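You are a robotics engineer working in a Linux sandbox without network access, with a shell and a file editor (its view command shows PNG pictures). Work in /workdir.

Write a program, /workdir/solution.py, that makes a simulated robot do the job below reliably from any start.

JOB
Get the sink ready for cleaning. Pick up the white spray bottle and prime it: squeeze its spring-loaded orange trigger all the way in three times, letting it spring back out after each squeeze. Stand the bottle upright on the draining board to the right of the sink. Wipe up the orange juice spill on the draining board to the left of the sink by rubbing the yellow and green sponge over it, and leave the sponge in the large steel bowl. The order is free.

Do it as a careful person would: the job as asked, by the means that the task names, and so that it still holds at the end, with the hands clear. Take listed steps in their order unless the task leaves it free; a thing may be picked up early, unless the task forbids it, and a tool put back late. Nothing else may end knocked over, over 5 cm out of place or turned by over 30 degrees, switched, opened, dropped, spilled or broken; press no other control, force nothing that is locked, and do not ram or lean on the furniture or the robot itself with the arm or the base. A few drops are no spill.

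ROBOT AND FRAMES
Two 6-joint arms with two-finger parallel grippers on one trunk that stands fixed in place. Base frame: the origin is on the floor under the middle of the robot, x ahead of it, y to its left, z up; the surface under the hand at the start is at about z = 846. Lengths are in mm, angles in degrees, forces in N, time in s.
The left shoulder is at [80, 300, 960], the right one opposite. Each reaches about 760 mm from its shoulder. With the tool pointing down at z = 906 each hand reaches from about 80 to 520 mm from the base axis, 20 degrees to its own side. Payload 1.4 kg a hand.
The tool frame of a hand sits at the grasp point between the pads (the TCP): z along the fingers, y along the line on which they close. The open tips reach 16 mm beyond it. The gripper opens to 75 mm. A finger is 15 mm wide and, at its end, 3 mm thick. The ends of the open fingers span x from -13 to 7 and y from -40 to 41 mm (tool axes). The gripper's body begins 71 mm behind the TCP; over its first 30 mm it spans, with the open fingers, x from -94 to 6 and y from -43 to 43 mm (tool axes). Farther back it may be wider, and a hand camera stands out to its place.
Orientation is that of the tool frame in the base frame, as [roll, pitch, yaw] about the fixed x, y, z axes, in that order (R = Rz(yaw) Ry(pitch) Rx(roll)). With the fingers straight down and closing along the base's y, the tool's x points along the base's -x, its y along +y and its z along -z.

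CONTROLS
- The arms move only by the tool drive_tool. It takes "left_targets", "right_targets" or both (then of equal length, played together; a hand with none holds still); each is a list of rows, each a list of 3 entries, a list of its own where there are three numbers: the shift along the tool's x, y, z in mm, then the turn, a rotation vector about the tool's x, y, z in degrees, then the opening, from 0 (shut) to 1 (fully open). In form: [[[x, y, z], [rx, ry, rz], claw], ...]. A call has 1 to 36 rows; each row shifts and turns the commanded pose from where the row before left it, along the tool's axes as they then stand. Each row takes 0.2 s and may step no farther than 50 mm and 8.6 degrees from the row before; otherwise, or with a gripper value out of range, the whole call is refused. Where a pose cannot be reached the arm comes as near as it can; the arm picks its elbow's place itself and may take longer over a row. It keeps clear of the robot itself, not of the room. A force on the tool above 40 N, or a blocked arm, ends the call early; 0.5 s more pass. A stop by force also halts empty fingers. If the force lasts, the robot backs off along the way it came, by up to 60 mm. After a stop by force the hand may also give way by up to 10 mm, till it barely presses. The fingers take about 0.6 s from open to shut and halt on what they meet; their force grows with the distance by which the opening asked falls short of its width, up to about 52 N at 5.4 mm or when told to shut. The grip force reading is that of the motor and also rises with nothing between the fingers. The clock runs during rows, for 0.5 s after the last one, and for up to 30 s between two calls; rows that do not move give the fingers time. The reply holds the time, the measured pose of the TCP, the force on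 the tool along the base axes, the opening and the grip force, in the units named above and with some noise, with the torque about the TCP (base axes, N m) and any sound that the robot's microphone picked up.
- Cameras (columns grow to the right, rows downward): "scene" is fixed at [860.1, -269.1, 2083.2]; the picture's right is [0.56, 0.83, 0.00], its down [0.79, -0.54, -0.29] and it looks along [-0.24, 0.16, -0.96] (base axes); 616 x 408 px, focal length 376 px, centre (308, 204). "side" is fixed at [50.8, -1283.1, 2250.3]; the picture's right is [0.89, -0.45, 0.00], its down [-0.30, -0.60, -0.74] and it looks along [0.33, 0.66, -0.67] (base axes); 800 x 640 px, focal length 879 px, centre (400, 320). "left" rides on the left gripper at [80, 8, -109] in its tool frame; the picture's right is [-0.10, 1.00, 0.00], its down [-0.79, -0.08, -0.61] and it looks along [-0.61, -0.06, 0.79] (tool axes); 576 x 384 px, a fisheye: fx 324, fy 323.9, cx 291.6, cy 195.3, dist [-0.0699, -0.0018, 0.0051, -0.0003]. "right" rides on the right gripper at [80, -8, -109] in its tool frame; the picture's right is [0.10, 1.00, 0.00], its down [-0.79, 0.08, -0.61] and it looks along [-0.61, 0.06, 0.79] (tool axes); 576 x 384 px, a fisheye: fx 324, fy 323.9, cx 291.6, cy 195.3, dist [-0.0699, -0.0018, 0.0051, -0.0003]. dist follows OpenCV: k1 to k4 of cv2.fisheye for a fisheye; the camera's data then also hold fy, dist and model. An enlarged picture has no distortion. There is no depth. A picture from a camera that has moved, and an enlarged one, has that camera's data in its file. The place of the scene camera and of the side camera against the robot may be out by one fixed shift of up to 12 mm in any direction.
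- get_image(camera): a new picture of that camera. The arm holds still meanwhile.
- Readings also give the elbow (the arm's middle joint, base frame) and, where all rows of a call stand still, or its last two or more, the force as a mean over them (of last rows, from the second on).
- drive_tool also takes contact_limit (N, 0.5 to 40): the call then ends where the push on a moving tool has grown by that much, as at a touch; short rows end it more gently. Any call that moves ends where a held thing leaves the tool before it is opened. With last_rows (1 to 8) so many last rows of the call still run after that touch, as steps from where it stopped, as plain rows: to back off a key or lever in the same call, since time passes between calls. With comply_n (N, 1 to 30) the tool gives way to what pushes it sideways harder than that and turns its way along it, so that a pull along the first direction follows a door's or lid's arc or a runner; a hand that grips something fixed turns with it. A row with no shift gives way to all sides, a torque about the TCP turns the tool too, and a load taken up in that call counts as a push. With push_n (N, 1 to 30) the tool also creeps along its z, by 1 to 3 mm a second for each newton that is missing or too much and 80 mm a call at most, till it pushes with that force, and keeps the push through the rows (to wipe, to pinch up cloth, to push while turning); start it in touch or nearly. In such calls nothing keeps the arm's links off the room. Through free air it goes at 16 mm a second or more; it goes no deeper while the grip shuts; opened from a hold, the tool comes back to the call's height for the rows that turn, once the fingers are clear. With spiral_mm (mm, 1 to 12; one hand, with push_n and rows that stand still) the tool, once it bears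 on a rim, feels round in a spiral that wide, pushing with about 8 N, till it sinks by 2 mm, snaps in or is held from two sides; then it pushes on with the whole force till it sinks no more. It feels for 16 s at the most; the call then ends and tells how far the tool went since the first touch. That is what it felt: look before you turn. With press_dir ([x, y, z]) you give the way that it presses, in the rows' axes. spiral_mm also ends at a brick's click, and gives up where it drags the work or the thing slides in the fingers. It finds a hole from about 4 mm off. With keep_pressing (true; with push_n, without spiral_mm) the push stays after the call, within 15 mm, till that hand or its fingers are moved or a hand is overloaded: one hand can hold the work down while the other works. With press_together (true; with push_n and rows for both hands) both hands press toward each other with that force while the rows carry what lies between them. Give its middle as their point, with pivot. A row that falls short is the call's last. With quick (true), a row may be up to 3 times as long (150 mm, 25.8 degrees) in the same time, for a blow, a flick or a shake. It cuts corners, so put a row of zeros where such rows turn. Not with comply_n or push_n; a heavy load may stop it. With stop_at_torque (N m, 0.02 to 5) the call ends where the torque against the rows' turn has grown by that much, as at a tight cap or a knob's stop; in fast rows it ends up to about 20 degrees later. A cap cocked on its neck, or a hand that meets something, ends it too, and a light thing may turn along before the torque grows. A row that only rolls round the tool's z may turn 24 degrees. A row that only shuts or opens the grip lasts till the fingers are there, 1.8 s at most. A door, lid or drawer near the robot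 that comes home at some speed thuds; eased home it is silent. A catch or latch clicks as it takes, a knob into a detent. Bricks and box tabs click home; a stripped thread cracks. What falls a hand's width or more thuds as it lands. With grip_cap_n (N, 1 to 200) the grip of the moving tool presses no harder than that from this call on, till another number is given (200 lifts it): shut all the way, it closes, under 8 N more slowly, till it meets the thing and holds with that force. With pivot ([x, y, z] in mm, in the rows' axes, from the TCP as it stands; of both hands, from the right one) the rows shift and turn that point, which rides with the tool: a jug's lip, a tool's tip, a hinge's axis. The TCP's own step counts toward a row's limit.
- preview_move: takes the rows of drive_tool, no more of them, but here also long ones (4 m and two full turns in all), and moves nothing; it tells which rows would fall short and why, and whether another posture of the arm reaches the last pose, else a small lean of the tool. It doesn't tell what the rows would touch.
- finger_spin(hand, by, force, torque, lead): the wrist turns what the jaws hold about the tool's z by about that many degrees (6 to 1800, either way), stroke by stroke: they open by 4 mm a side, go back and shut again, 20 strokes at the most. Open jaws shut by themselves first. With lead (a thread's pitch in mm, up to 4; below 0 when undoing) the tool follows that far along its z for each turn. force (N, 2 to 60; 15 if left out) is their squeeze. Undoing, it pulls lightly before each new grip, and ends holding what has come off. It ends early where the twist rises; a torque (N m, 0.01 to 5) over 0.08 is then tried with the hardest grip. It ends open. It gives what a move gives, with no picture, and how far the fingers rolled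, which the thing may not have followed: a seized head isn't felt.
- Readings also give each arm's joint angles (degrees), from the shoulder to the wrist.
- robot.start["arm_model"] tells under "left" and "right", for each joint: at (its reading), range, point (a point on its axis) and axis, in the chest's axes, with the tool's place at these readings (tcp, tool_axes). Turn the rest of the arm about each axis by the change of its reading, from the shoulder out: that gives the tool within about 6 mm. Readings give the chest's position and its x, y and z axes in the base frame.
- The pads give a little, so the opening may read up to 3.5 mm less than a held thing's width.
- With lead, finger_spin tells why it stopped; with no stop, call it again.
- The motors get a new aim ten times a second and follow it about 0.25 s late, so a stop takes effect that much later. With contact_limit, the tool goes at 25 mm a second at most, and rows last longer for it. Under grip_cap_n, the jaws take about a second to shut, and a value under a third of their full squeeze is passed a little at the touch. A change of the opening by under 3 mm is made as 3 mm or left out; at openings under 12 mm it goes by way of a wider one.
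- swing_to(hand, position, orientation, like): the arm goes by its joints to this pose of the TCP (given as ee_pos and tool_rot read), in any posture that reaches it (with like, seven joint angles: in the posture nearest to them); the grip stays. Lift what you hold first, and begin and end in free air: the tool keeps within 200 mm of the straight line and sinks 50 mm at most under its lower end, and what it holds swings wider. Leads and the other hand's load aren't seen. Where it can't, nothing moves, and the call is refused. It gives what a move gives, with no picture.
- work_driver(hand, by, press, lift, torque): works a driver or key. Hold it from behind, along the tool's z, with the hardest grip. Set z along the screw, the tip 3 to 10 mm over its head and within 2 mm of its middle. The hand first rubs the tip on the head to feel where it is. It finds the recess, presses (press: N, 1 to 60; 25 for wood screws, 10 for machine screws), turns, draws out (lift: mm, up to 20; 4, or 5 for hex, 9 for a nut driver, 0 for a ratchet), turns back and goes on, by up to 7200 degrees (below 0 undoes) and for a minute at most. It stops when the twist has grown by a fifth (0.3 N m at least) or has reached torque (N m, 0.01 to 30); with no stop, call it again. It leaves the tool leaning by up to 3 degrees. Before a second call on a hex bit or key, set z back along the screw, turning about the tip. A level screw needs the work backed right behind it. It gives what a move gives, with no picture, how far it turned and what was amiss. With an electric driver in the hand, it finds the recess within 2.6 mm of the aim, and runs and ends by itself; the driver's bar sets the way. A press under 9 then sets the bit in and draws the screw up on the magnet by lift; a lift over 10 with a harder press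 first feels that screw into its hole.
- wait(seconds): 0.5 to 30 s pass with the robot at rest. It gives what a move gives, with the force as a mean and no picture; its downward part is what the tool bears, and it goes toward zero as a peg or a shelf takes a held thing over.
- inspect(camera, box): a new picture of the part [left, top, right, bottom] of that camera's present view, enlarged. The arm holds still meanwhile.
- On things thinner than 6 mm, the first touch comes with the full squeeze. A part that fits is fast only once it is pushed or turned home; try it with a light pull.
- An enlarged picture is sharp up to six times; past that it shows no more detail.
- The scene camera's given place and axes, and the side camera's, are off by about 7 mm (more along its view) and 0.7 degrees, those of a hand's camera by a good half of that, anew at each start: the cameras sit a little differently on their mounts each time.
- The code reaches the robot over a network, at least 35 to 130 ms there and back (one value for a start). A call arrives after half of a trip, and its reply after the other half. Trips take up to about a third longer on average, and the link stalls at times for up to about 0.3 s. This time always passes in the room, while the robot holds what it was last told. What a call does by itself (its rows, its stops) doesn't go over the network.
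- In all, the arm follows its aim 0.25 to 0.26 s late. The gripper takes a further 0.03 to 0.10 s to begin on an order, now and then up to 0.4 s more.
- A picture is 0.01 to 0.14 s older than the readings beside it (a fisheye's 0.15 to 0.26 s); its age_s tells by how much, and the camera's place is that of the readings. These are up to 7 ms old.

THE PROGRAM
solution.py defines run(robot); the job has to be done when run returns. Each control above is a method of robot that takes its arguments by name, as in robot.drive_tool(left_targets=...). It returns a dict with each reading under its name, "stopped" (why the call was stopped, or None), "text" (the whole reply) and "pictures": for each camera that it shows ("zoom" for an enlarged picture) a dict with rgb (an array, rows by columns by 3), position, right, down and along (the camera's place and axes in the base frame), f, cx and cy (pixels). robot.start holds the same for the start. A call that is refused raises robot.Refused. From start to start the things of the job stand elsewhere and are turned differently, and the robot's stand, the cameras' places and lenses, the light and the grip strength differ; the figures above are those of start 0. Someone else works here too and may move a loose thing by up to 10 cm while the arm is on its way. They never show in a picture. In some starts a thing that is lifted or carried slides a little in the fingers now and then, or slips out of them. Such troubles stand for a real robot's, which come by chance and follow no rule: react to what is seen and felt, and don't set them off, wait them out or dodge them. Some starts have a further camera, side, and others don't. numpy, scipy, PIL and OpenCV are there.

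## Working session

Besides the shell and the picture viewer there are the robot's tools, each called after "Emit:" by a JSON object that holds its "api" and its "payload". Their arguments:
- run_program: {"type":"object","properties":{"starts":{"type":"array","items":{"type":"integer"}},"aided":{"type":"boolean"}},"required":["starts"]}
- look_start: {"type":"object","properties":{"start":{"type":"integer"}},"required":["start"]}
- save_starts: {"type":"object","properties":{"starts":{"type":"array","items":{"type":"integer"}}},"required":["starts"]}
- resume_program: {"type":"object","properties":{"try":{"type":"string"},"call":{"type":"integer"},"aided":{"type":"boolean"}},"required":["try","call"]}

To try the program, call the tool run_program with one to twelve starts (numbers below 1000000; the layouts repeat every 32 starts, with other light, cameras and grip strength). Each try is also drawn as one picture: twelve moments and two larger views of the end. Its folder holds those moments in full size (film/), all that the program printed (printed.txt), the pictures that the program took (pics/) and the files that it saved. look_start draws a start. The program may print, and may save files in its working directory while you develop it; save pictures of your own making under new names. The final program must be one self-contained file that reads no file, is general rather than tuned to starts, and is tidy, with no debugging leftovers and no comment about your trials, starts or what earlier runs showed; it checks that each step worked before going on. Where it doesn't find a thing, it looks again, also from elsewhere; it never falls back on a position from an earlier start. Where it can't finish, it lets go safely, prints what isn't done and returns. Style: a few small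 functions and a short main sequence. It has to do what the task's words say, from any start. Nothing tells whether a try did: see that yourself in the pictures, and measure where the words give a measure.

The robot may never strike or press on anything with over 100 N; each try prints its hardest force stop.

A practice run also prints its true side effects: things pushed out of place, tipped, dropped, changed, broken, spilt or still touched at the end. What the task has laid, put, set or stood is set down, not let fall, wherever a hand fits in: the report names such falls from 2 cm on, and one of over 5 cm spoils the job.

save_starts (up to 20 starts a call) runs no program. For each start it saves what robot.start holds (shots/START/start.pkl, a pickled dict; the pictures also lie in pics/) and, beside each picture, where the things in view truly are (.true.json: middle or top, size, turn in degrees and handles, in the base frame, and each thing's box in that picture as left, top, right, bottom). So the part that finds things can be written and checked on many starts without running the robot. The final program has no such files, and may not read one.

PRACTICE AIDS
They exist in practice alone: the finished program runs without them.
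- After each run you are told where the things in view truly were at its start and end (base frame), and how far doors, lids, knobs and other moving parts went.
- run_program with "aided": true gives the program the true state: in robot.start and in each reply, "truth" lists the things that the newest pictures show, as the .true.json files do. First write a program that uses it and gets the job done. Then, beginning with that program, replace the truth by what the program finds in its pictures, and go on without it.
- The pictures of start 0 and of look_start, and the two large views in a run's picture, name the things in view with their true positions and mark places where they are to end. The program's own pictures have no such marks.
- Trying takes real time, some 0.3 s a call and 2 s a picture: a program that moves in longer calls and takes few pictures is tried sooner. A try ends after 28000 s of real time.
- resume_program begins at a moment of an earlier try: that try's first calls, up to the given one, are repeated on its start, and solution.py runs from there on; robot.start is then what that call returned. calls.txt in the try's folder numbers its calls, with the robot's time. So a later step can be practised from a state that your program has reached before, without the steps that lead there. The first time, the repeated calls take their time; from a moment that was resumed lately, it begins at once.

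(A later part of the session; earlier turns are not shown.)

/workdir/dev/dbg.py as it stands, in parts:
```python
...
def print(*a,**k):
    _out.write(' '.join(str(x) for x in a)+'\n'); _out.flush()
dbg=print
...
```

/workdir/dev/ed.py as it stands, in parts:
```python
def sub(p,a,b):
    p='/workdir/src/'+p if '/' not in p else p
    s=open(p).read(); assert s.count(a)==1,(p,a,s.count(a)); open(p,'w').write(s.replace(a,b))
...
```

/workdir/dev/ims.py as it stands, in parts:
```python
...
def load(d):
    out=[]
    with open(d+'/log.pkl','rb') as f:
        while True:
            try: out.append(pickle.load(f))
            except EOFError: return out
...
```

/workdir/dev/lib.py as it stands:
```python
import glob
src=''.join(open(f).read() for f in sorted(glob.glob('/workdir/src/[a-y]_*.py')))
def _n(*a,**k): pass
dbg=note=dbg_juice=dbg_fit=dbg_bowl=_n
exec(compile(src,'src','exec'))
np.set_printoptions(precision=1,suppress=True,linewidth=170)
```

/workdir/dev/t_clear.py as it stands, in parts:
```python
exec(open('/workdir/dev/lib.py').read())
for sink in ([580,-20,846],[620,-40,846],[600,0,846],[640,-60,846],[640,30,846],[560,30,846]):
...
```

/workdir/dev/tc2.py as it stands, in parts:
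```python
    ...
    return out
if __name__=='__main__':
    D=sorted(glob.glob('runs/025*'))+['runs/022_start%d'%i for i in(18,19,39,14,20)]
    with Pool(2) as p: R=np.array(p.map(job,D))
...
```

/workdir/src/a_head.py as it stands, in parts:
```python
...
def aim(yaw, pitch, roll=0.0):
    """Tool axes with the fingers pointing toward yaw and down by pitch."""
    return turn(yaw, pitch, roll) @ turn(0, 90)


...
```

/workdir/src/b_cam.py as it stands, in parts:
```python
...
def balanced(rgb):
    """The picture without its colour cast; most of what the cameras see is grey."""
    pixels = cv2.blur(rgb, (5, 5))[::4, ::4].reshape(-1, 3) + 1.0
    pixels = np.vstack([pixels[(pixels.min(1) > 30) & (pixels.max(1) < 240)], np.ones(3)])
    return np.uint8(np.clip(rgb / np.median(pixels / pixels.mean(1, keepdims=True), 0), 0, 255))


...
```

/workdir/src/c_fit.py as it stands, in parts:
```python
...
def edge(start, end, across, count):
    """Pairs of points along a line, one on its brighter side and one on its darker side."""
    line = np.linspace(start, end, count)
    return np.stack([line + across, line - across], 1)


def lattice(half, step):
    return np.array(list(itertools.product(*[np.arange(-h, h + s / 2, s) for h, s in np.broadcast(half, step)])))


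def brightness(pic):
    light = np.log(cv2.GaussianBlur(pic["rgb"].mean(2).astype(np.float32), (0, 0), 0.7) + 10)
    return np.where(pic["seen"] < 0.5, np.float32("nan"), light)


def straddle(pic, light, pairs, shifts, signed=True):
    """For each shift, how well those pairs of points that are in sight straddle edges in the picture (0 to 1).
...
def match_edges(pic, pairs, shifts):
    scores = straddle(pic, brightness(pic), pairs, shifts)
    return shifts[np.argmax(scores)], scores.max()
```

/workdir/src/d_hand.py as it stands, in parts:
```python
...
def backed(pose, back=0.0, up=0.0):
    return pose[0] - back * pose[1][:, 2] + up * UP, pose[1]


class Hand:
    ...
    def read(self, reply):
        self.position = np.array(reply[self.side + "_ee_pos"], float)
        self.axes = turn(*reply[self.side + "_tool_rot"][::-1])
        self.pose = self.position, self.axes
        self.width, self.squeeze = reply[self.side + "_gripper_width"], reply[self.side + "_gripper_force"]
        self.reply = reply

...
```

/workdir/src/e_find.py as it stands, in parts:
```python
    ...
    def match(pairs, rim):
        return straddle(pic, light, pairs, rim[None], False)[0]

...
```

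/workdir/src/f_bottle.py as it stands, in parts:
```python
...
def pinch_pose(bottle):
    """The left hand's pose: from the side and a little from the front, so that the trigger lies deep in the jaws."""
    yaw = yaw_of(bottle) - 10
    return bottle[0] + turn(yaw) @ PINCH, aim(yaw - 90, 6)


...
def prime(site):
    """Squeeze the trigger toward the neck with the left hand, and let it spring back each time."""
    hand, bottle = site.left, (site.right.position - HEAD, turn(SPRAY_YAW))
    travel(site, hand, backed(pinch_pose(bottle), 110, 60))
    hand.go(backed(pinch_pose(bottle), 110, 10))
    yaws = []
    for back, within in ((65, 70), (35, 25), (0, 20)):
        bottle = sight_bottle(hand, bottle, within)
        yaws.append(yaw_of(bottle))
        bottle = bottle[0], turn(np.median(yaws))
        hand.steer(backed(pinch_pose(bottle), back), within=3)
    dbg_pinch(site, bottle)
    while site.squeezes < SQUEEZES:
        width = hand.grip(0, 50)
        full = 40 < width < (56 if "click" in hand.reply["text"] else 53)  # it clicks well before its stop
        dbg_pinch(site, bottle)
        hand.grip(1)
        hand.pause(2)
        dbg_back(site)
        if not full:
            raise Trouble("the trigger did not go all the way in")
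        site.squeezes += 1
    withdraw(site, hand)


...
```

```bash
cd /workdir && cat src/b_cam.py src/c_fit.py
```

```text
# ---------------------------------------------------------------- pictures

def balanced(rgb):
    """The picture without its colour cast; most of what the cameras see is grey."""
    pixels = cv2.blur(rgb, (5, 5))[::4, ::4].reshape(-1, 3) + 1.0
    pixels = np.vstack([pixels[(pixels.min(1) > 30) & (pixels.max(1) < 240)], np.ones(3)])
    return np.uint8(np.clip(rgb / np.median(pixels / pixels.mean(1, keepdims=True), 0), 0, 255))


def picture(robot, camera):
    pic = dict(robot.get_image(camera=camera)["pictures"][camera])
    pic["rgb"] = balanced(pic["rgb"])
    pic["seen"] = np.pad(np.ones(np.subtract(pic["rgb"].shape[:2], 2), np.float32), 1)
    return pic


def project(pic, points):
    d = points - pic["position"]
    x, y, z = d @ pic["right"], d @ pic["down"], d @ pic["along"]
    if pic.get("model") == "fisheye":
        r = np.hypot(x, y) + 1e-9
        t = np.arctan2(r, z)
        scale = t * np.polyval([*pic["dist"][::-1], 1], t * t) / r
    else:
        scale = 1 / np.maximum(z, 1.0)
    return np.stack([pic["cx"] + pic["f"] * x * scale, pic["cy"] + pic.get("fy", pic["f"]) * y * scale], -1)


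def sample(pic, points, image=None):
    """What the picture shows at a grid of points in the room."""
    uv = project(pic, points).astype(np.float32)
    return cv2.remap(pic["rgb"] if image is None else image, uv[..., 0], uv[..., 1], cv2.INTER_LINEAR,
                     borderMode=cv2.BORDER_REPLICATE)


def close_up(pic, point, half=100, scale=1.5):
    """An upright, undistorted cut-out round a point, with scale pixels to the mm there."""
    along = unit(point - pic["position"])
    right = unit(np.cross(along, UP))
    down = np.cross(along, right)
    steps = np.arange(-half * scale, half * scale + 1) / scale
    grid = point + steps[None, :, None] * right + steps[:, None, None] * down
    return dict(rgb=sample(pic, grid), seen=sample(pic, grid, pic["seen"]), position=pic["position"],
                right=right, down=down, along=along, cx=half * scale, cy=half * scale,
                f=scale * np.linalg.norm(point - pic["position"]), scale=scale)


def top_view(pic, middle, half, step):
    """The picture laid on the level plane through a point; its grid holds each pixel's place."""
    grid = middle + lattice((*half, 0), step).reshape(2 * half[0] // step + 1, -1, 3)
    return dict(rgb=sample(pic, grid), seen=sample(pic, grid, pic["seen"]), grid=grid)


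def ramp(value, low, high):
    return np.clip((value - low) / (high - low), 0, 1)


def hsv(rgb):
    smooth = cv2.GaussianBlur(rgb.astype(np.float32), (0, 0), 0.7) + 2
    hue, sat, val = cv2.split(cv2.cvtColor(smooth / 257, cv2.COLOR_RGB2HSV))
    return wrap(hue), sat, val


def bottle_colours(view):
    """For each telling colour of a thing, how much a pixel speaks for it (+) or against it (-).

    The bottle's orange pales in glare, so it is judged against what the view holds of it; juice is paler still.
    """
    hue, sat, val = hsv(view["rgb"])
    tint = ramp(abs(hue - 18), 21, 15) * ramp(val, 0.05, 0.09)
    vivid = np.median(np.r_[sat[(tint > 0.9) & (sat > 0.56)], np.full(sat.size // 200, 0.83)])
    return {"orange": (2 * tint * ramp(sat / vivid, 0.45, 0.8) - 1) * view["seen"]}


def sponge_colours(view):
    hue, sat, val = hsv(view["rgb"])
    green = ramp(sat, 0.07, 0.15) * ramp(abs(hue - 125), 45, 30) * ramp(val, 0.06, 0.11)
    yellow = ramp(sat, 0.28, 0.42) * ramp(abs(hue - 54), 18, 12) * ramp(val, 0.2, 0.35)
    return {"green": (2 * green - 1) * view["seen"], "yellow": 0.6 * (2 * yellow - 1) * view["seen"]}


def draw(view, parts, position, axes):
    """A picture of a shape: each pixel holds 1 + the number of the part that it shows."""
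    eye = (view["position"] - position) @ axes
    canvas = np.zeros(view["rgb"].shape[:2], np.uint8)
    gaps = [np.linalg.norm(np.clip(eye, corners.min(0), corners.max(0)) - eye) for _, corners in parts]
    for k in np.argsort(gaps)[::-1]:
        outline = project(view, position + parts[k][1] @ axes.T)
        cv2.fillConvexPoly(canvas, cv2.convexHull(np.int32(outline * 16)), int(k) + 1, shift=4)
    return canvas


def numbers(parts, name):
    return [k + 1 for k, (colour, _) in enumerate(parts) if colour == name]


def contours(view):
    """How much each pixel speaks for an outline running through it."""
    light = np.log(cv2.GaussianBlur(view["rgb"].astype(np.float32), (0, 0), 0.5 * view["scale"] + 0.3) + 10)
    slope = np.sqrt((np.square(np.gradient(light, axis=(0, 1))).sum(0)).max(2)) * view["scale"]
    strength = slope / (slope + 0.08)
    return (strength - cv2.GaussianBlur(strength, (0, 0), 3 * view["scale"])) * cv2.erode(view["seen"], np.ones((5, 5)))


def agreement(view, parts, colours, outlines, position, axes):
    """The area (mm2) on which a shape and the picture agree, less that on which they differ."""
    canvas = draw(view, parts, position, axes)
    cross = cv2.getStructuringElement(cv2.MORPH_CROSS, (3, 3))
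    rim = cv2.morphologyEx(np.minimum(canvas, 1), cv2.MORPH_GRADIENT, cross)
    total = 2.0 * view["scale"] * cv2.sumElems(cv2.copyTo(outlines, rim))[0]
    for name, votes in colours.items():
        table = np.zeros(256, np.uint8)
        table[numbers(parts, name)] = 1
        total += cv2.sumElems(cv2.copyTo(votes, cv2.LUT(canvas, table)))[0]
    return total / view["scale"] ** 2


def descend(cost, size, steps, tries):
    best = np.zeros(size)
    for step in steps:
        simplex = np.vstack([best, best + step * np.eye(size)])
        found = minimize(cost, best, method="Nelder-Mead",
                         options=dict(initial_simplex=simplex, maxfev=tries, xatol=0.1, fatol=1e9))
        best = found.x
    return best


def fit_shape(view, parts, colours, position, axes, steps, tries):
    """Shift, turn and lean a shape till it matches the picture."""
    shifts = np.array([view["right"], view["down"], 3 * view["along"]])
    level, outlines = np.cross(UP, view["right"]), contours(view)

    def pose(v):
        lean = Rotation.from_rotvec(v[4] * level, degrees=True).as_matrix()
        return position + v[:3] @ shifts, lean @ axes @ turn(2 * v[3])

    def cost(v):
        return 0.3 * v[4] ** 2 - agreement(view, parts, colours, outlines, *pose(v))

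    best = descend(cost, 5, steps, tries)
    return -cost(best), *pose(best)


def slide(view, parts, colours, position, axes):
    """The shape shifted across the picture to where it matches best, with that match."""
    canvas = draw(view, parts, position, axes)
    votes = sum(cv2.filter2D(np.maximum(colours[name], -0.3), -1, np.float32(np.isin(canvas, numbers(parts, name))),
                             borderType=cv2.BORDER_CONSTANT) for name in colours)
    _, best, _, (column, row) = cv2.minMaxLoc(votes)
    shift = (column - view["cx"]) * view["right"] + (row - view["cy"]) * view["down"]
    return best / view["scale"] ** 2, position + shift * np.linalg.norm(position - view["position"]) / view["f"]


def search_shape(pic, shapes, colours_of, near, yaws):
    """The best pose near a point for any of the shapes and yaws: (match, position, axes, shape)."""
    view = close_up(pic, near, 120, 0.8)
    colours = colours_of(view)
    rough = [(*slide(view, parts, colours, near + share * (near - pic["position"]), turn(yaw)), turn(yaw), parts)
             for parts in shapes for yaw in yaws for share in (-0.24, -0.12, 0, 0.12)]
    rough.sort(key=lambda found: -found[0])
    fine = [(*fit_shape(view, parts, colours, *pose, (6,), 150), parts) for _, *pose, parts in rough[:6]]
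    _, position, axes, parts = max(fine, key=lambda found: found[0])
    view = close_up(pic, position, 80, 2.5)
    return *fit_shape(view, parts, colours_of(view), position, axes, (3, 1.5), 250), parts


def edge(start, end, across, count):
    """Pairs of points along a line, one on its brighter side and one on its darker side."""
    line = np.linspace(start, end, count)
    return np.stack([line + across, line - across], 1)


def lattice(half, step):
    return np.array(list(itertools.product(*[np.arange(-h, h + s / 2, s) for h, s in np.broadcast(half, step)])))


def brightness(pic):
    light = np.log(cv2.GaussianBlur(pic["rgb"].mean(2).astype(np.float32), (0, 0), 0.7) + 10)
    return np.where(pic["seen"] < 0.5, np.float32("nan"), light)


def straddle(pic, light, pairs, shifts, signed=True):
    """For each shift, how well those pairs of points that are in sight straddle edges in the picture (0 to 1).

    A shift is x, y, z and, if there are five numbers, a slope along x and along y.
    """
    scores = []
    for some in np.array_split(shifts, len(shifts) // 2000 + 1):
        moved = pairs + some[:, None, None, :3]
        if some.shape[1] == 5:
            moved[..., 2] += (some[:, 3:] @ pairs[:, 0, :2].T)[..., None]
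        step = np.tanh(3 * (sample(pic, moved[:, :, 0], light) - sample(pic, moved[:, :, 1], light)))
        scores.extend(np.nansum(step if signed else abs(step), 1) / (np.isfinite(step).sum(1) + 0.1 * len(pairs)))
    return np.array(scores)


def match_edges(pic, pairs, shifts):
    scores = straddle(pic, brightness(pic), pairs, shifts)
    return shifts[np.argmax(scores)], scores.max()
```

```bash
cd /workdir && python3 - <<'P'
import glob,re,numpy as np
np.set_printoptions(precision=1,suppress=True,linewidth=170)
R={}
for f in sorted(glob.glob('runs/02[0-9]*/dbg.txt')+glob.glob('runs/030*/dbg.txt')):
    for l in open(f):
        m=re.match(r'lens (\w+) \[(.*)\] (\S+)',l)
        if m: R[(f.split('start')[1].split('/')[0],m[1])]=(*map(float,m[2].split()),float(m[3]),f)
A=np.array([v[:4] for v in R.values()]); print(len(A),A.mean(0),A.std(0))
g=A[A[:,3]>0.62]; print(len(g),g.mean(0),g.std(0),abs(g).max(0))
for k,v in R.items():
    if v[3]<0.62 or abs(v[2])>8: print(k,v)
P
ls runs/030_start158/pics | head; ls runs/030_start161/pics | head
```

```text
78 [0.1 0.6 0.1 0.7] [2.8 2.7 4.8 0.1]
72 [ 0.   0.7 -0.2  0.8] [2.7 2.7 4.4 0.1] [ 8.1  7.8 12.   0.9]
('18', 'left') (0.9, -0.3, -10.5, 0.81, 'runs/026_start18/dbg.txt')
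('24', 'left') (3.0, 1.5, -12.0, 0.82, 'runs/025_start24/dbg.txt')
('27', 'left') (-1.5, 1.8, -9.0, 0.83, 'runs/025_start27/dbg.txt')
('30', 'left') (4.5, -5.1, 3.5, 0.6, 'runs/025_start30/dbg.txt')
('102', 'left') (5.1, 1.5, -3.5, 0.56, 'runs/027_start102/dbg.txt')
('129', 'left') (-3.0, -3.0, 11.0, 0.61, 'runs/028_start129/dbg.txt')
('148', 'left') (0.9, 2.7, 0.0, 0.59, 'runs/028_start148/dbg.txt')
('158', 'left') (-3.9, 0.0, 16.5, 0.52, 'runs/030_start158/dbg.txt')
('161', 'left') (1.2, 0.6, -3.0, 0.5, 'runs/030_start161/dbg.txt')
000_left.json
000_left.png
000_right.json
000_right.png
000_scene.json
000_scene.png
000_side.json
000_side.png
003_left.json
003_left.png
000_left.json
000_left.png
000_right.json
000_right.png
000_scene.json
000_scene.png
000_side.json
000_side.png
003_left.json
003_left.png
```

```bash
cd /workdir && python3 - <<'P'
import cv2,glob,numpy as np
ims=[]
for d in ('030_start158','030_start161','028_start129','028_start148','027_start102','025_start24'):
    f=sorted(glob.glob(f'runs/{d}/pics/*_left.png'))
    for g in f[:2]:
        im=cv2.imread(g)[::-1,::-1].copy(); cv2.putText(im,d[4:]+' '+g[-12:],(5,20),0,.6,(0,0,255),1); ims.append(cv2.resize(im,(480,320)))
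cv2.imwrite('dev/m.png',np.vstack([np.hstack(ims[i:i+4]) for i in range(0,12,4)]))
P
```

```text
(no output)
```

View /workdir/dev/m.png

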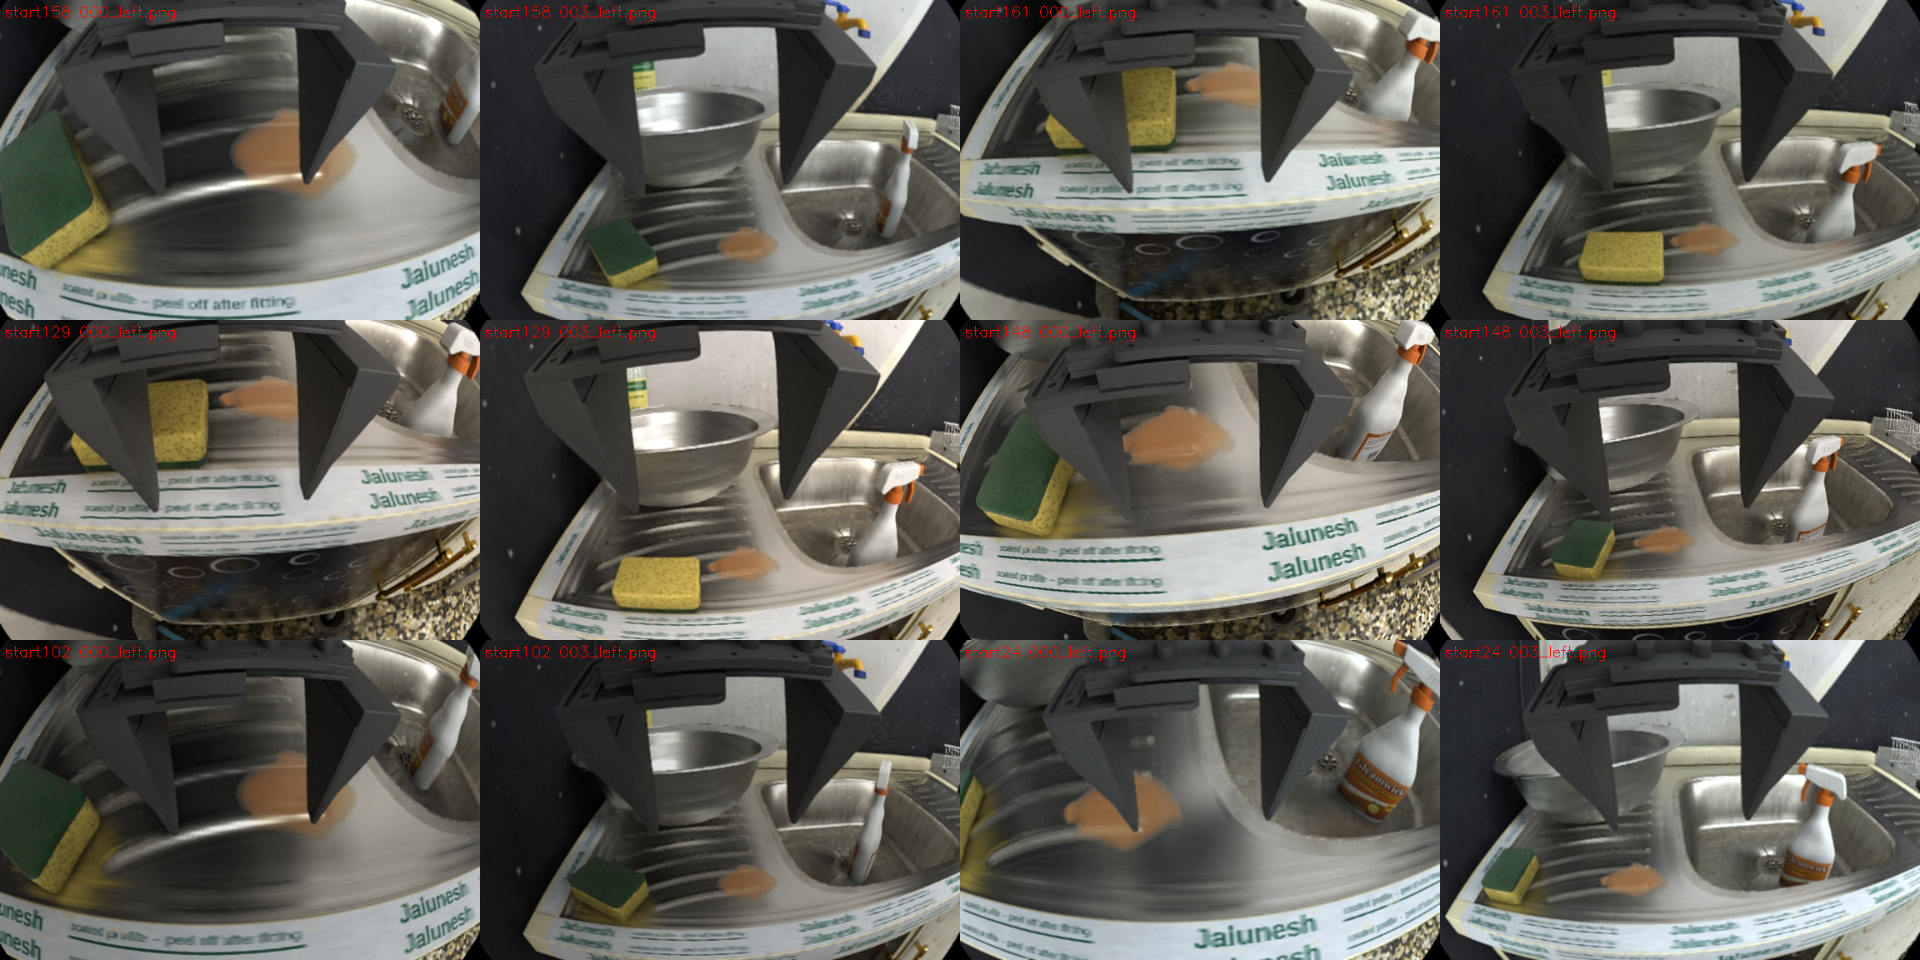

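```bash
cd /workdir && cat runs/030_start158/pics/003_left.json; echo; nproc; cat > dev/t_lens.py <<'P'
exec(open('/workdir/dev/lib.py').read())
import json,pickle,sys
from multiprocessing import Pool
cv2.setNumThreads(1)
def load(f):
    j=json.load(open(f[:-3]+'json')); p={k:(np.array(v) if isinstance(v,list) else v) for k,v in j.items()}
    p['rgb']=balanced(cv2.imread(f)[...,::-1].copy()); p['seen']=np.pad(np.ones(np.subtract(p['rgb'].shape[:2],2),np.float32),1); return p
def cam(p): return np.array([p['right'],p['down'],p['along']])
finger=np.vstack([edge([-8.8,37.5,12],[-41.8,37.5,-38],[0,-0.9,0],16),edge([3,37.5,14],[-0.5,37.5,15],[0,-0.9,0],5),edge([7,39.7,10],[7,42.7,-6],[0,1.1,0],8),edge([7,43.5,-12],[7,58.5,-50],[0,1.1,0],16)])
F=np.vstack([finger,finger*[1,-1,1]])
L=lattice((9,9,18),(0.6,0.9,1.5))
def job(a):
    d,side=a; fs=sorted(glob.glob(f'{d}/pics/*_{side}.png'))
    f=open(d+'/log.pkl','rb'); ref=None
    while True:
        try: t,k=pickle.load(f)
        except EOFError: break
        if 'hp' in k and 'pic' in k:
            off=(k['pic']['position']-k['hp'][0])@k['hp'][1]; M=cam(k['pic'])@k['hp'][1]
            if (M[0,0]<0)==(side=='left'): ref=M; break
    if ref is None: return None
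    off=np.array([80,8 if side=='left' else -8,-109.]); S=[]
    for g in fs[:8]:
        p=load(g); A=cam(p).T@ref; pairs=p['position']+(F-off)@A.T; li=brightness(p)
        S.append([straddle(p,li,pairs,L@cam(p),s).astype(np.float32) for s in (True,False)])
    return d,side,np.array(S)
if __name__=='__main__':
    ds=sorted(glob.glob('runs/027*')+glob.glob('runs/028*')+glob.glob('runs/030*')+glob.glob('runs/025*'))
    with Pool(4) as P: R=[r for r in P.map(job,[(d,s) for d in ds for s in('left','right')]) if r]
    pickle.dump((L,R),open('/tmp/lens.pkl','wb'))
P
time python3 dev/t_lens.py
```

```text
{"position": [155.2, 307.1, 1092.8], "right": [0.0838, 0.9953, 0.0491], "down": [0.3781, -0.0773, 0.9225], "along": [0.922, -0.0588, -0.3827], "f": 324.0, "cx": 291.6, "cy": 195.3, "fy": 323.9, "dist": [-0.0699, -0.0018, 0.0051, -0.0003], "model": "fisheye", "age_s": 0.188}
2
real	7m34.757s
user	11m17.163s
sys	3m28.936s
```

```bash
cd /workdir && cat > dev/t_lens2.py <<'P'
import pickle,numpy as np
np.set_printoptions(precision=1,suppress=True,linewidth=170)
L,R=pickle.load(open('/tmp/lens.pkl','rb'))
prior=((L/[2.8,2.8,4.5])**2).sum(1)
V={'park':lambda S:S[1,0],'start':lambda S:S[0,0],'both':lambda S:S[0,0]+S[1,0],'both+uns':lambda S:S[:2].sum((0,1)),'park+uns':lambda S:S[1].sum(0),'uns both':lambda S:S[:2,1].sum(0),
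'both+prior':lambda S:S[:2,0].mean(0)-0.003*prior,'bu+prior':lambda S:S[:2].mean((0,1))-0.003*prior}
E={k:[] for k in V}
for d,side,S in R:
    ok=S[:,0].max(1)>0.45; gold=L[S[ok].sum((0,1)).argmax()]
    for k,f in V.items(): E[k].append(L[f(S).argmax()]-gold)
    if abs(E['park'][-1][2])>3 or abs(E['both+uns'][-1][2])>2: print(d,side,ok.sum(),-gold,*[(k,-E[k][-1]) for k in('park','both','both+uns')])
for k,e in E.items(): e=np.array(e); print(k,len(e),np.sqrt((e**2).mean(0)),abs(e).max(0))
print(np.sort([S[:2].mean((0,1)).max() for _,_,S in R])[:10]*100)
P
python3 dev/t_lens2.py
```

```text
runs/027_start103 right 5 [ 1.2 -0.9 -1.5] ('park', array([-0. , -0.9,  3. ])) ('both', array([-0. , -0.9,  3. ])) ('both+uns', array([-0. , -0.9,  3. ]))
runs/030_start142 right 7 [-5.4  5.4  1.5] ('park', array([-0. , -0.9,  1.5])) ('both', array([-0.6,  0.9, -3. ])) ('both+uns', array([-0.6,  0.9, -3. ]))
runs/030_start149 left 7 [ 2.4  3.6 -1.5] ('park', array([-0. , -0. , -1.5])) ('both', array([-3. , -0. ,  7.5])) ('both+uns', array([ 0.6,  1.8, -4.5]))
runs/030_start158 left 8 [-1.8  0.9  6. ] ('park', array([-2.4, -0.9,  9. ])) ('both', array([  3. ,   0.9, -12. ])) ('both+uns', array([ 0.6,  0.9, -3. ]))
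park 78 [0.4 0.5 1.6] [2.4 0.9 9. ]
start 78 [1.2 0.6 4.4] [ 4.8  2.7 21. ]
both 78 [0.8 0.4 2.7] [ 4.2  1.8 15. ]
both+uns 78 [0.2 0.4 1.1] [0.6 1.8 4.5]
park+uns 78 [0.3 0.4 1.1] [0.6 1.8 4.5]
uns both 78 [0.2 0.5 1.1] [0.6 1.8 4.5]
both+prior 78 [0.7 0.3 2.3] [ 3.   0.9 10.5]
bu+prior 78 [0.2 0.3 0.9] [0.6 0.9 3. ]
[51.6 52.  53.4 54.3 56.8 58.3 59.2 61.  62.4 62.5]
```

```bash
cd /workdir && grep -nE 'straddle|match_edges' src/*.py; cat src/e_find.py src/g_sponge.py; cat dev/ed.py
```

```text
src/c_fit.py:92:def straddle(pic, light, pairs, shifts, signed=True):
src/c_fit.py:93:    """For each shift, how well those pairs of points that are in sight straddle edges in the picture (0 to 1).
src/c_fit.py:107:def match_edges(pic, pairs, shifts):
src/c_fit.py:108:    scores = straddle(pic, brightness(pic), pairs, shifts)
src/d_hand.py:165:        shift, _ = match_edges(pic, pairs, lattice((9, 9, 18), (0.6, 0.9, 1.5)) @ axes)
src/d_hand.py:166:        shift, score = match_edges(pic, pairs, shift + lattice((1.2, 1.2, 3), (0.3, 0.3, 0.5)) @ axes)
src/e_find.py:19:    rough = shifts[np.argmax(sum(straddle(pic, brightness(pic), sink_edges(12), shifts) for pic in pics))]
src/e_find.py:20:    fine = [match_edges(pic, sink_edges(6), rough + lattice((20, 20, 20), 4))[0] for pic in pics]
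src/e_find.py:77:        return straddle(pic, light, pairs, rim[None], False)[0]
src/e_find.py:88:    best = np.argsort(-straddle(pic, light, rim_edges(pic, near, 6, 36), rims, False))
src/g_sponge.py:40:    scores = straddle(pic, brightness(pic), rim_edges(pic, rim[:3], 3, 80), rim + shifts, False)


# ---------------------------------------------------------------- finding things

def sink_edges(width):
    """Edges of the sink's bright frame: origin on the top, over the middle of the basin."""
    return np.vstack([edge([-261, -520, 8], [-261, 540, 8], [-width, 0, 0], 40),
                      edge([-309, -520, 8], [-309, 580, 8], [width, 0, 0], 40),
                      edge([-250, 560, 8], [-80, 560, 8], [0, width, 0], 15),
                      edge([-290, 605, 8], [-80, 605, 8], [0, -width, 0], 15),
                      edge([-250, -525, 12], [290, -525, 12], [0, -width, 0], 30),
                      edge([-280, -566, 12], [290, -566, 12], [0, width, 0], 30),
                      edge([299, -520, 20], [299, 200, 20], [width, 0, 0], 30)])


def find_sink(pics, top):
    """The middle of the basin at the height of the top, as the fixed cameras see it."""
    shifts = [630, 20, top] + lattice((120, 180, 12), 12)
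    rough = shifts[np.argmax(sum(straddle(pic, brightness(pic), sink_edges(12), shifts) for pic in pics))]
    fine = [match_edges(pic, sink_edges(6), rough + lattice((20, 20, 20), 4))[0] for pic in pics]
    return np.r_[np.mean(fine, 0)[:2], top]


def peaks(top, votes, blur, count):
    """The places where the votes in a top view lie thickest."""
    heap = ndimage.gaussian_filter(np.maximum(votes, 0), blur, mode="constant")
    summit = (heap == ndimage.maximum_filter(heap, 4 * blur)) & (heap > 0.005)
    return top["grid"][summit][np.argsort(-heap[summit])[:count]]


def levelled(pic, point, height):
    """A point swung about the camera to the height at which it is known to lie."""
    ray, drop = point - pic["position"], height - pic["position"][2]
    return pic["position"] + np.r_[unit(ray[:2]) * np.sqrt(max(ray @ ray - drop**2, 0)), drop]


def find_bottle(pic, middle, half=(250, 220)):
    """The upright bottle in a level patch at the height of its collar: its match and its pose."""
    top, found = top_view(pic, middle, half, 2), []
    for near in peaks(top, bottle_colours(top)["orange"] * top["seen"], 8, 3):
        score, position, axes, _ = search_shape(pic, [BOTTLE], bottle_colours, near, range(0, 360, 15))
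        if np.all(abs(position - middle) < [*half, 60]):
            found.append((score, (levelled(pic, position, middle[2]), axes)))
    return max(found, key=lambda one: one[0], default=(0, None))


def find_sponge(pic, middle, half=(150, 220)):
    """The sponge lying in a level patch: its match, its pose and its parts."""
    top, found = top_view(pic, middle, half, 2), []
    for near in peaks(top, np.maximum(*sponge_colours(top).values()), 12, 2):
        score, position, axes, parts = search_shape(pic, SPONGES, sponge_colours, near - 15 * UP, range(0, 180, 15))
        if abs(position[2] - middle[2]) < 55:
            found.append((score, (position, axes), parts))
    return max(found, key=lambda one: one[0], default=(0, None, None))


def find_juice(pic, sink, bowl):
    """The points of the left draining board that show orange juice; the bowl's flank only mirrors it."""
    top = top_view(pic, sink + [-130, 390, 0], (124, 160), 2)
    seen = (top["seen"] > 0.99) & (np.linalg.norm(top["grid"][..., :2] - bowl[:2], axis=2) > 165)
    hue, sat, val = hsv(top["rgb"])
    juice = ndimage.binary_opening(seen & (abs(hue - 25) < 13) & (sat > 0.2) & (val > 0.12), np.ones((2, 2)))
    dbg_juice(pic, top, juice)
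    return top["grid"][juice]


def rim_edges(pic, near, width, count):
    """Pairs of points across the two edges of the bowl's flange, from the middle of its rim."""
    rings = np.vstack([drum((height, radius, radius), count=count) for radius, height in BOWL[-2:]])
    across = unit(np.cross(np.cross(UP, rings), near + rings - pic["position"]))
    return np.stack([rings + width * across, rings - width * across], 1)


def find_bowl(pic, near):
    """How well the bowl's rim matches the picture, and the rim: its middle and its slope along x and y."""
    def match(pairs, rim):
        return straddle(pic, light, pairs, rim[None], False)[0]

    def refine(rim):
        steps = np.array([1, 1, 0.5, 0.003, 0.003])
        for width in (3.5, 2):
            pairs = rim_edges(pic, near, width, 80)
            rim = rim + steps * descend(lambda v: -match(pairs, rim + steps * v), 5, (2 * width,), 150)
        return match(pairs, rim), rim

    light = brightness(pic)
    rims = np.r_[near, 0, 0] + lattice((108, 108, 40, 0.06, 0.06), (12, 12, 8, 0.06, 0.06))
    best = np.argsort(-straddle(pic, light, rim_edges(pic, near, 6, 36), rims, False))
    return max(map(refine, rims[best[:40]]), key=lambda one: one[0])


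# ---------------------------------------------------------------- the sponge

SPONGE_FORCE = 6.0  # N, of the fingers
RUB_FORCE = 5.0  # N, on the board
DROP = 4  # fewer points of juice than this are grain


def board_views(site, *places):
    """Pictures of the left draining board from places along its front."""
    for y in places:
        travel(site, site.left, (site.sink + [-245, y, 140], aim(5, 73)))
        yield site.left.look()


def bowl_views(site):
    for place, yaw in (((-260, 400, 310), 3), ((-240, 330, 300), 14)):
        travel(site, site.left, (site.sink + place, aim(yaw, 47)))
        yield site.left.look()


def survey_bowl(site):
    """Place the bowl; its rim is level, so any lean that it shows is the hand's. Gives the hand's pose and the rim."""
    for pic in bowl_views(site):
        score, rim = find_bowl(pic, site.bowl)
        dbg_bowl(pic, rim, score)
        if score > 0.33:
            lean = Rotation.from_rotvec([-rim[4], rim[3], 0])
            site.bowl[:2] = (site.left.position + lean.apply(rim[:3] - site.left.position))[:2]
            dbg("levelled", site.bowl)
            return site.left.goal, rim
    raise Trouble("the bowl is not seen")


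def check_bowl(site, pose, rim):
    """Look past the sponge, from the same pose as before, whether the bowl still stands where it did."""
    travel(site, site.left, pose)
    pic, shifts = site.left.look(), lattice((120, 120, 0, 0, 0), 3)
    scores = straddle(pic, brightness(pic), rim_edges(pic, rim[:3], 3, 80), rim + shifts, False)
    still = np.linalg.norm(shifts, axis=1) < 15
    dbg("patch", shifts[np.argmax(scores)], round(scores[still].max(), 2), round(scores[~still].max(), 2))
    dbg_bowl(pic, rim + shifts[np.argmax(scores)], scores.max())
    if scores[~still].max() > 1.05 * scores[still].max():
        raise Trouble("the bowl has been moved")


def survey_sponge(site):
    for pic in board_views(site, 430, 310, 490):
        score, sponge, parts = find_sponge(pic, site.sink + [-150, 400, 30])
        dbg_fit(site.left, "sponge", score, sponge, parts)
        if score > 1500:
            return sponge, parts
    raise Trouble("the sponge is not seen on the draining board")


def survey_juice(site):
    """What is left of the spill, as seen past either side of the sponge."""
    for places in ((220, 460), (160, 290, 400, 500)):
        juice = np.vstack([find_juice(pic, site.sink, site.bowl) for pic in board_views(site, *places)])
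        if site.spill is None and len(juice) > 20 * DROP:
            site.spill = np.median(juice, 0)
        if site.spill is not None:
            return juice[np.linalg.norm(juice - site.spill, axis=1) < 75]
    raise Trouble("no spill is seen")


def sponge_pose(middle, yaw, pitch, slide, lean=0):
    """The hand's pose across the sponge: slid along it from its middle, and leaning to one side."""
    return middle + turn(yaw) @ [slide, 0, 9], turn(yaw, 0, lean) @ aim(0, pitch)


def handy(pitch, slide):
    """Whether the sponge stands out far enough from the hand to get under the bowl's rim."""
    return 2 * pitch + slide < 100


def plan_sponge(site, sponge):
    """The yaw, pitch, slide and lean of a grip that has room between bowl and wall."""
    def merit(grip):
        _, pitch, slide, lean = grip
        pose = sponge_pose(sponge[0], *grip)
        way = pose, backed(pose, 35), backed(pose, 60, 15)
        room = min(14, *(min(2 * posture("left", one)[0], clearance(site, one)) for one in way))
        return room + 7 * handy(pitch, slide) - 0.1 * abs(pitch - 54) - 0.1 * abs(slide + 14) - 0.4 * abs(lean)

    yaws, pitches = (yaw_of(sponge), yaw_of(sponge) + 180), (48, 54, 60, 70, 80, 90, 100)
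    return max(itertools.product(yaws, pitches, (-26, -14, 0, 14), (0, -6, 6, -12, 12)), key=merit)


def take_sponge(site, sponge, parts):
    """Take the sponge by its long sides and raise it; gives the height at which it lay, the pitch and the slide."""
    hand = site.left
    yaw, pitch, slide, lean = plan_sponge(site, sponge)
    dbg("sponge way", int(wrap(yaw)), pitch, slide, lean, int(clearance(site, sponge_pose(sponge[0], yaw, pitch, slide, lean))))
    travel(site, hand, backed(sponge_pose(sponge[0], yaw, pitch, slide, lean), 60, 15))
    for back in (35, 0):
        score, position, axes, _ = search_shape(hand.look(), [parts], sponge_colours, sponge[0], yaws_near(sponge))
        dbg_fit(hand, "sponge", score, (position, axes), parts)
        if score < 1000 or np.linalg.norm(position - sponge[0]) > 45:
            raise Trouble("the sponge is not where it was")
        sponge, yaw = (position, axes), yaw + wrap(bearing(axes[:, 0]) - yaw_of(sponge))
        hand.steer(backed(sponge_pose(position, yaw, pitch, slide, lean), back), within=2.5, step=12)
    hand.grip(0, SPONGE_FORCE)
    hand.rest = hand.goal
    hand.held = [(1.08 * np.vstack([corners for _, corners in parts]) - [slide, 0, 9]) @ aim(0, pitch)]
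    dbg_state(hand, "gripped")
    hand.go(backed(hand.goal, 15, 10), backed(hand.goal, 50, 25), step=20)
    if not hand.holds():
        raise Trouble("the sponge did not come with the fingers")
    return position[2], pitch, slide


def shift_sponge(site, height, pitch, slide):
    """Lay the sponge where the next grip has room."""
    poses = [sponge_pose(np.r_[site.sink[:2] + [-220, 425], height], yaw, pitch, slide) for yaw in range(-10, 41, 10)]
    pose = max(poses, key=lambda pose: leeway(site, site.left, pose, backed(pose, 0, 30)))
    dbg("shift", leeway(site, site.left, pose, backed(pose, 0, 30)))
    travel(site, site.left, backed(pose, 0, 30))
    set_down(site.left, pose)
    withdraw(site, site.left)


def rub(site, juice, height, pitch, slide):
    """Press the sponge on the board and rub it to and fro over the juice, held back as far as the bowl demands."""
    hand = site.left
    (near, right), (far, left) = juice[:, :2].min(0), juice[:, :2].max(0)
    sides = (left + right) / 2 + np.array([-1, 1]) * max((left - right) / 2 - 5, 22)

    def strokes(yaw, back):
        lines = np.linspace(min(near + 20, far - back - 10), far - back, 3)
        return [sponge_pose(np.array([x, y, height]), yaw, pitch, slide) for x in lines[[0, 1, 2, 1, 0]] for y in sides]

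    way = max(itertools.product(range(-60, 61, 10), range(20, 101, 5)),
              key=lambda way: 3 * min(leeway(site, hand, *strokes(*way)), 15) - 0.5 * way[1] - 0.02 * abs(way[0]))
    poses = strokes(*way)
    dbg("rub", way, leeway(site, hand, *poses))
    if leeway(site, hand, *poses) < 5:
        raise Trouble("there is no room to rub over the juice")
    travel(site, hand, backed(poses[0], 20, 25))
    hand.go(poses[0], step=8)
    hand.force = -RUB_FORCE * UP
    hand.go(*poses, step=15)
    dbg_state(hand, "rub")
    hand.relax()
    hand.go(poses[-1], backed(poses[-1], 20, 20), backed(poses[-1], 40, 40), step=20)


def wipe(site, grip):
    """Rub with the sponge till no juice is seen any more. True if it is gone."""
    for _ in range(5):
        juice = survey_juice(site)
        if len(juice) < DROP:
            return True
        rub(site, juice, *grip)
    return False


def resting_height(points, radii):
    """The height over the rim at which balls, lowered together into the bowl, first touch it."""
    gap = radii[:, None] ** 2 - (np.hypot(points[:, :1], points[:, 1:2]) - BOWL_WALL[:, 0]) ** 2
    return np.max(np.where(gap > 0, BOWL_WALL[:, 1] + np.sqrt(abs(gap)), -1000) - points[:, 2:])


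def drop_poses(site):
    """Poses of the hand with the sponge as low in the bowl as the hand's room allows, the better ones first."""
    held, radial, plans = site.left.held[0], bearing(site.bowl - shoulder_base("left")), []
    touching = np.vstack([held, prism([(7, 12), (-5, 15)], 40)])
    spots = (lattice((45, 40, 0), (10, 40, 1)) + [15, 0, 0]) @ turn(radial).T
    for yaw, pitch, roll, spot in itertools.product(range(-30, 21, 10), range(30, 51, 5), range(-100, 101, 20), spots):
        axes = aim(radial + yaw, pitch, roll)
        points = spot + touching @ axes.T
        touch = np.max(np.interp(np.hypot(points[:, 0], points[:, 1]), *BOWL.T) - points[:, 2])
        for margin in (8, 16, 26):
            height = max(touch, resting_height(spot + HAND[:, :3] @ axes.T, HAND[:, 3] + margin))
            plans.append((height + axes[2] @ held.mean(0) - 1.2 * margin, (site.bowl + spot + height * UP, axes)))
    return [pose for _, pose in sorted(plans, key=lambda plan: plan[0])]


def plan_drop(site):
    """The poses on the way over the rim, and the pose at which the sponge is let go."""
    down = next((pose for pose in drop_poses(site) if posture("left", pose)[0] > 3), None)
    if down is None or down[0][2] > site.bowl[2] - 30:
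        raise Trouble("the hand does not reach into the bowl")

    def merit(pose):
        astray = np.linalg.norm((pose[0] - down[0])[:2])
        return 5 * min(posture("left", pose)[0], 5) + min(clearance(site, pose), 30) - 0.15 * astray

    home = -toward(bearing(site.bowl - shoulder_base("left")))
    way = [max(((down[0] + up * UP + back * home, down[1]) for back in range(0, 170, 5)), key=merit)
           for up in (175, 125, 80, 40)]
    dbg("drop", down[0] - site.bowl, [(round(posture("left", w)[0]), round(clearance(site, w))) for w in way + [down]])
    return way, down


def lay_sponge(site):
    """Carry the sponge over the rim, lower it till it rests in the bowl, and open."""
    hand = site.left
    way, down = plan_drop(site)
    hand.go((site.sink + [-260, 400, 230], aim(5, 50)), *way[:2])
    hand.rest = down
    for pose in (*way[2:], down, backed(down, 0, -12)):
        hand.go(pose, step=10)
    dbg_state(hand, "down")
    hand.grip(1)
    hand.held, hand.rest = [], None
    dbg_state(hand, "open")
    hand.go(*way[::-1], step=18)
    hand.relax()


def shows_sponge(site, pic):
    top = top_view(pic, site.bowl + (BOWL[0][1] + 30) * UP, (130, 130), 2)
    note("inbowl", pic=pic, im=top["rgb"][::-1, ::-1])
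    dbg("inbowl", 4 * np.sum(np.maximum(*sponge_colours(top).values()) > 0.3))
    return np.sum(np.maximum(*sponge_colours(top).values()) > 0.3) > 150


def sponge_move(site):
    """One move with the sponge: shift it for a better grip, or wipe and lay it in the bowl. True if it is there."""
    if site.wiped is not None and any(shows_sponge(site, pic) for pic in bowl_views(site)):
        return True
    sighting = survey_bowl(site)
    grip = take_sponge(site, *survey_sponge(site))
    if handy(*grip[1:]):
        site.wiped = site.wiped or wipe(site, grip)
        check_bowl(site, *sighting)
        lay_sponge(site)
    else:
        shift_sponge(site, *grip)
    return False
def sub(p,a,b):
    p='/workdir/src/'+p if '/' not in p else p
    s=open(p).read(); assert s.count(a)==1,(p,a,s.count(a)); open(p,'w').write(s.replace(a,b))
def func(p,name,new):
    """replace a top-level function"""
    import re
    p='/workdir/src/'+p; s=open(p).read()
    m=re.search(r'^def '+name+r'\(.*?(?=^\S|\Z)',s.replace('\ndef '+name+'(','\ndef '+name+'(',1),re.S|re.M) if False else None
    i=s.index('def '+name+'('); m=re.search(r'\n\n\n(?=\S)',s[i:]); j=i+m.start() if m else len(s.rstrip('\n'))
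    if new.strip(): s=s[:i]+new.strip('\n')+s[j:]
    else: s=s[:i]+s[j+3:]
    open(p,'w').write(s)
```

```bash
cd /workdir && python3 - <<'P'
exec(open('dev/ed.py').read())
sub('c_fit.py','def straddle(pic, light, pairs, shifts, signed=True):','def straddle(pic, light, pairs, shifts, flipped=-1):')
sub('c_fit.py','''a slope along x and along y.
''','''a slope along x and along y.
    flipped is what an edge counts that has its bright and its dark side the other way round.
''')
sub('c_fit.py','        scores.extend(np.nansum(step if signed else abs(step), 1) / (np.isfinite(step).sum(1) + 0.1 * len(pairs)))',
'''        total = np.nansum(np.maximum(step, -flipped * step), 1)
        scores.extend(total / (np.isfinite(step).sum(1) + 0.1 * len(pairs)))''')
sub('c_fit.py','''def match_edges(pic, pairs, shifts):
    scores = straddle(pic, brightness(pic), pairs, shifts)''','''def match_edges(pic, pairs, shifts, flipped=-1):
    scores = straddle(pic, brightness(pic), pairs, shifts, flipped)''')
sub('d_hand.py','(0.6, 0.9, 1.5)) @ axes)','(0.6, 0.9, 1.5)) @ axes, flipped=0)')
sub('d_hand.py','(0.3, 0.3, 0.5)) @ axes)','(0.3, 0.3, 0.5)) @ axes, flipped=0)')
sub('e_find.py','rim[None], False)','rim[None], flipped=1)')
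sub('e_find.py','rims, False)','rims, flipped=1)')
sub('g_sponge.py','rim + shifts, False)','rim + shifts, flipped=1)')
sub('f_bottle.py','aim(yaw - 90, 6)','aim(yaw - 90, 3)')
sub('f_bottle.py','backed(pinch_pose(bottle), 110, 10)','backed(pinch_pose(bottle), 110, 15)')
P
sh dev/build.sh
```

```text
(no output)
```

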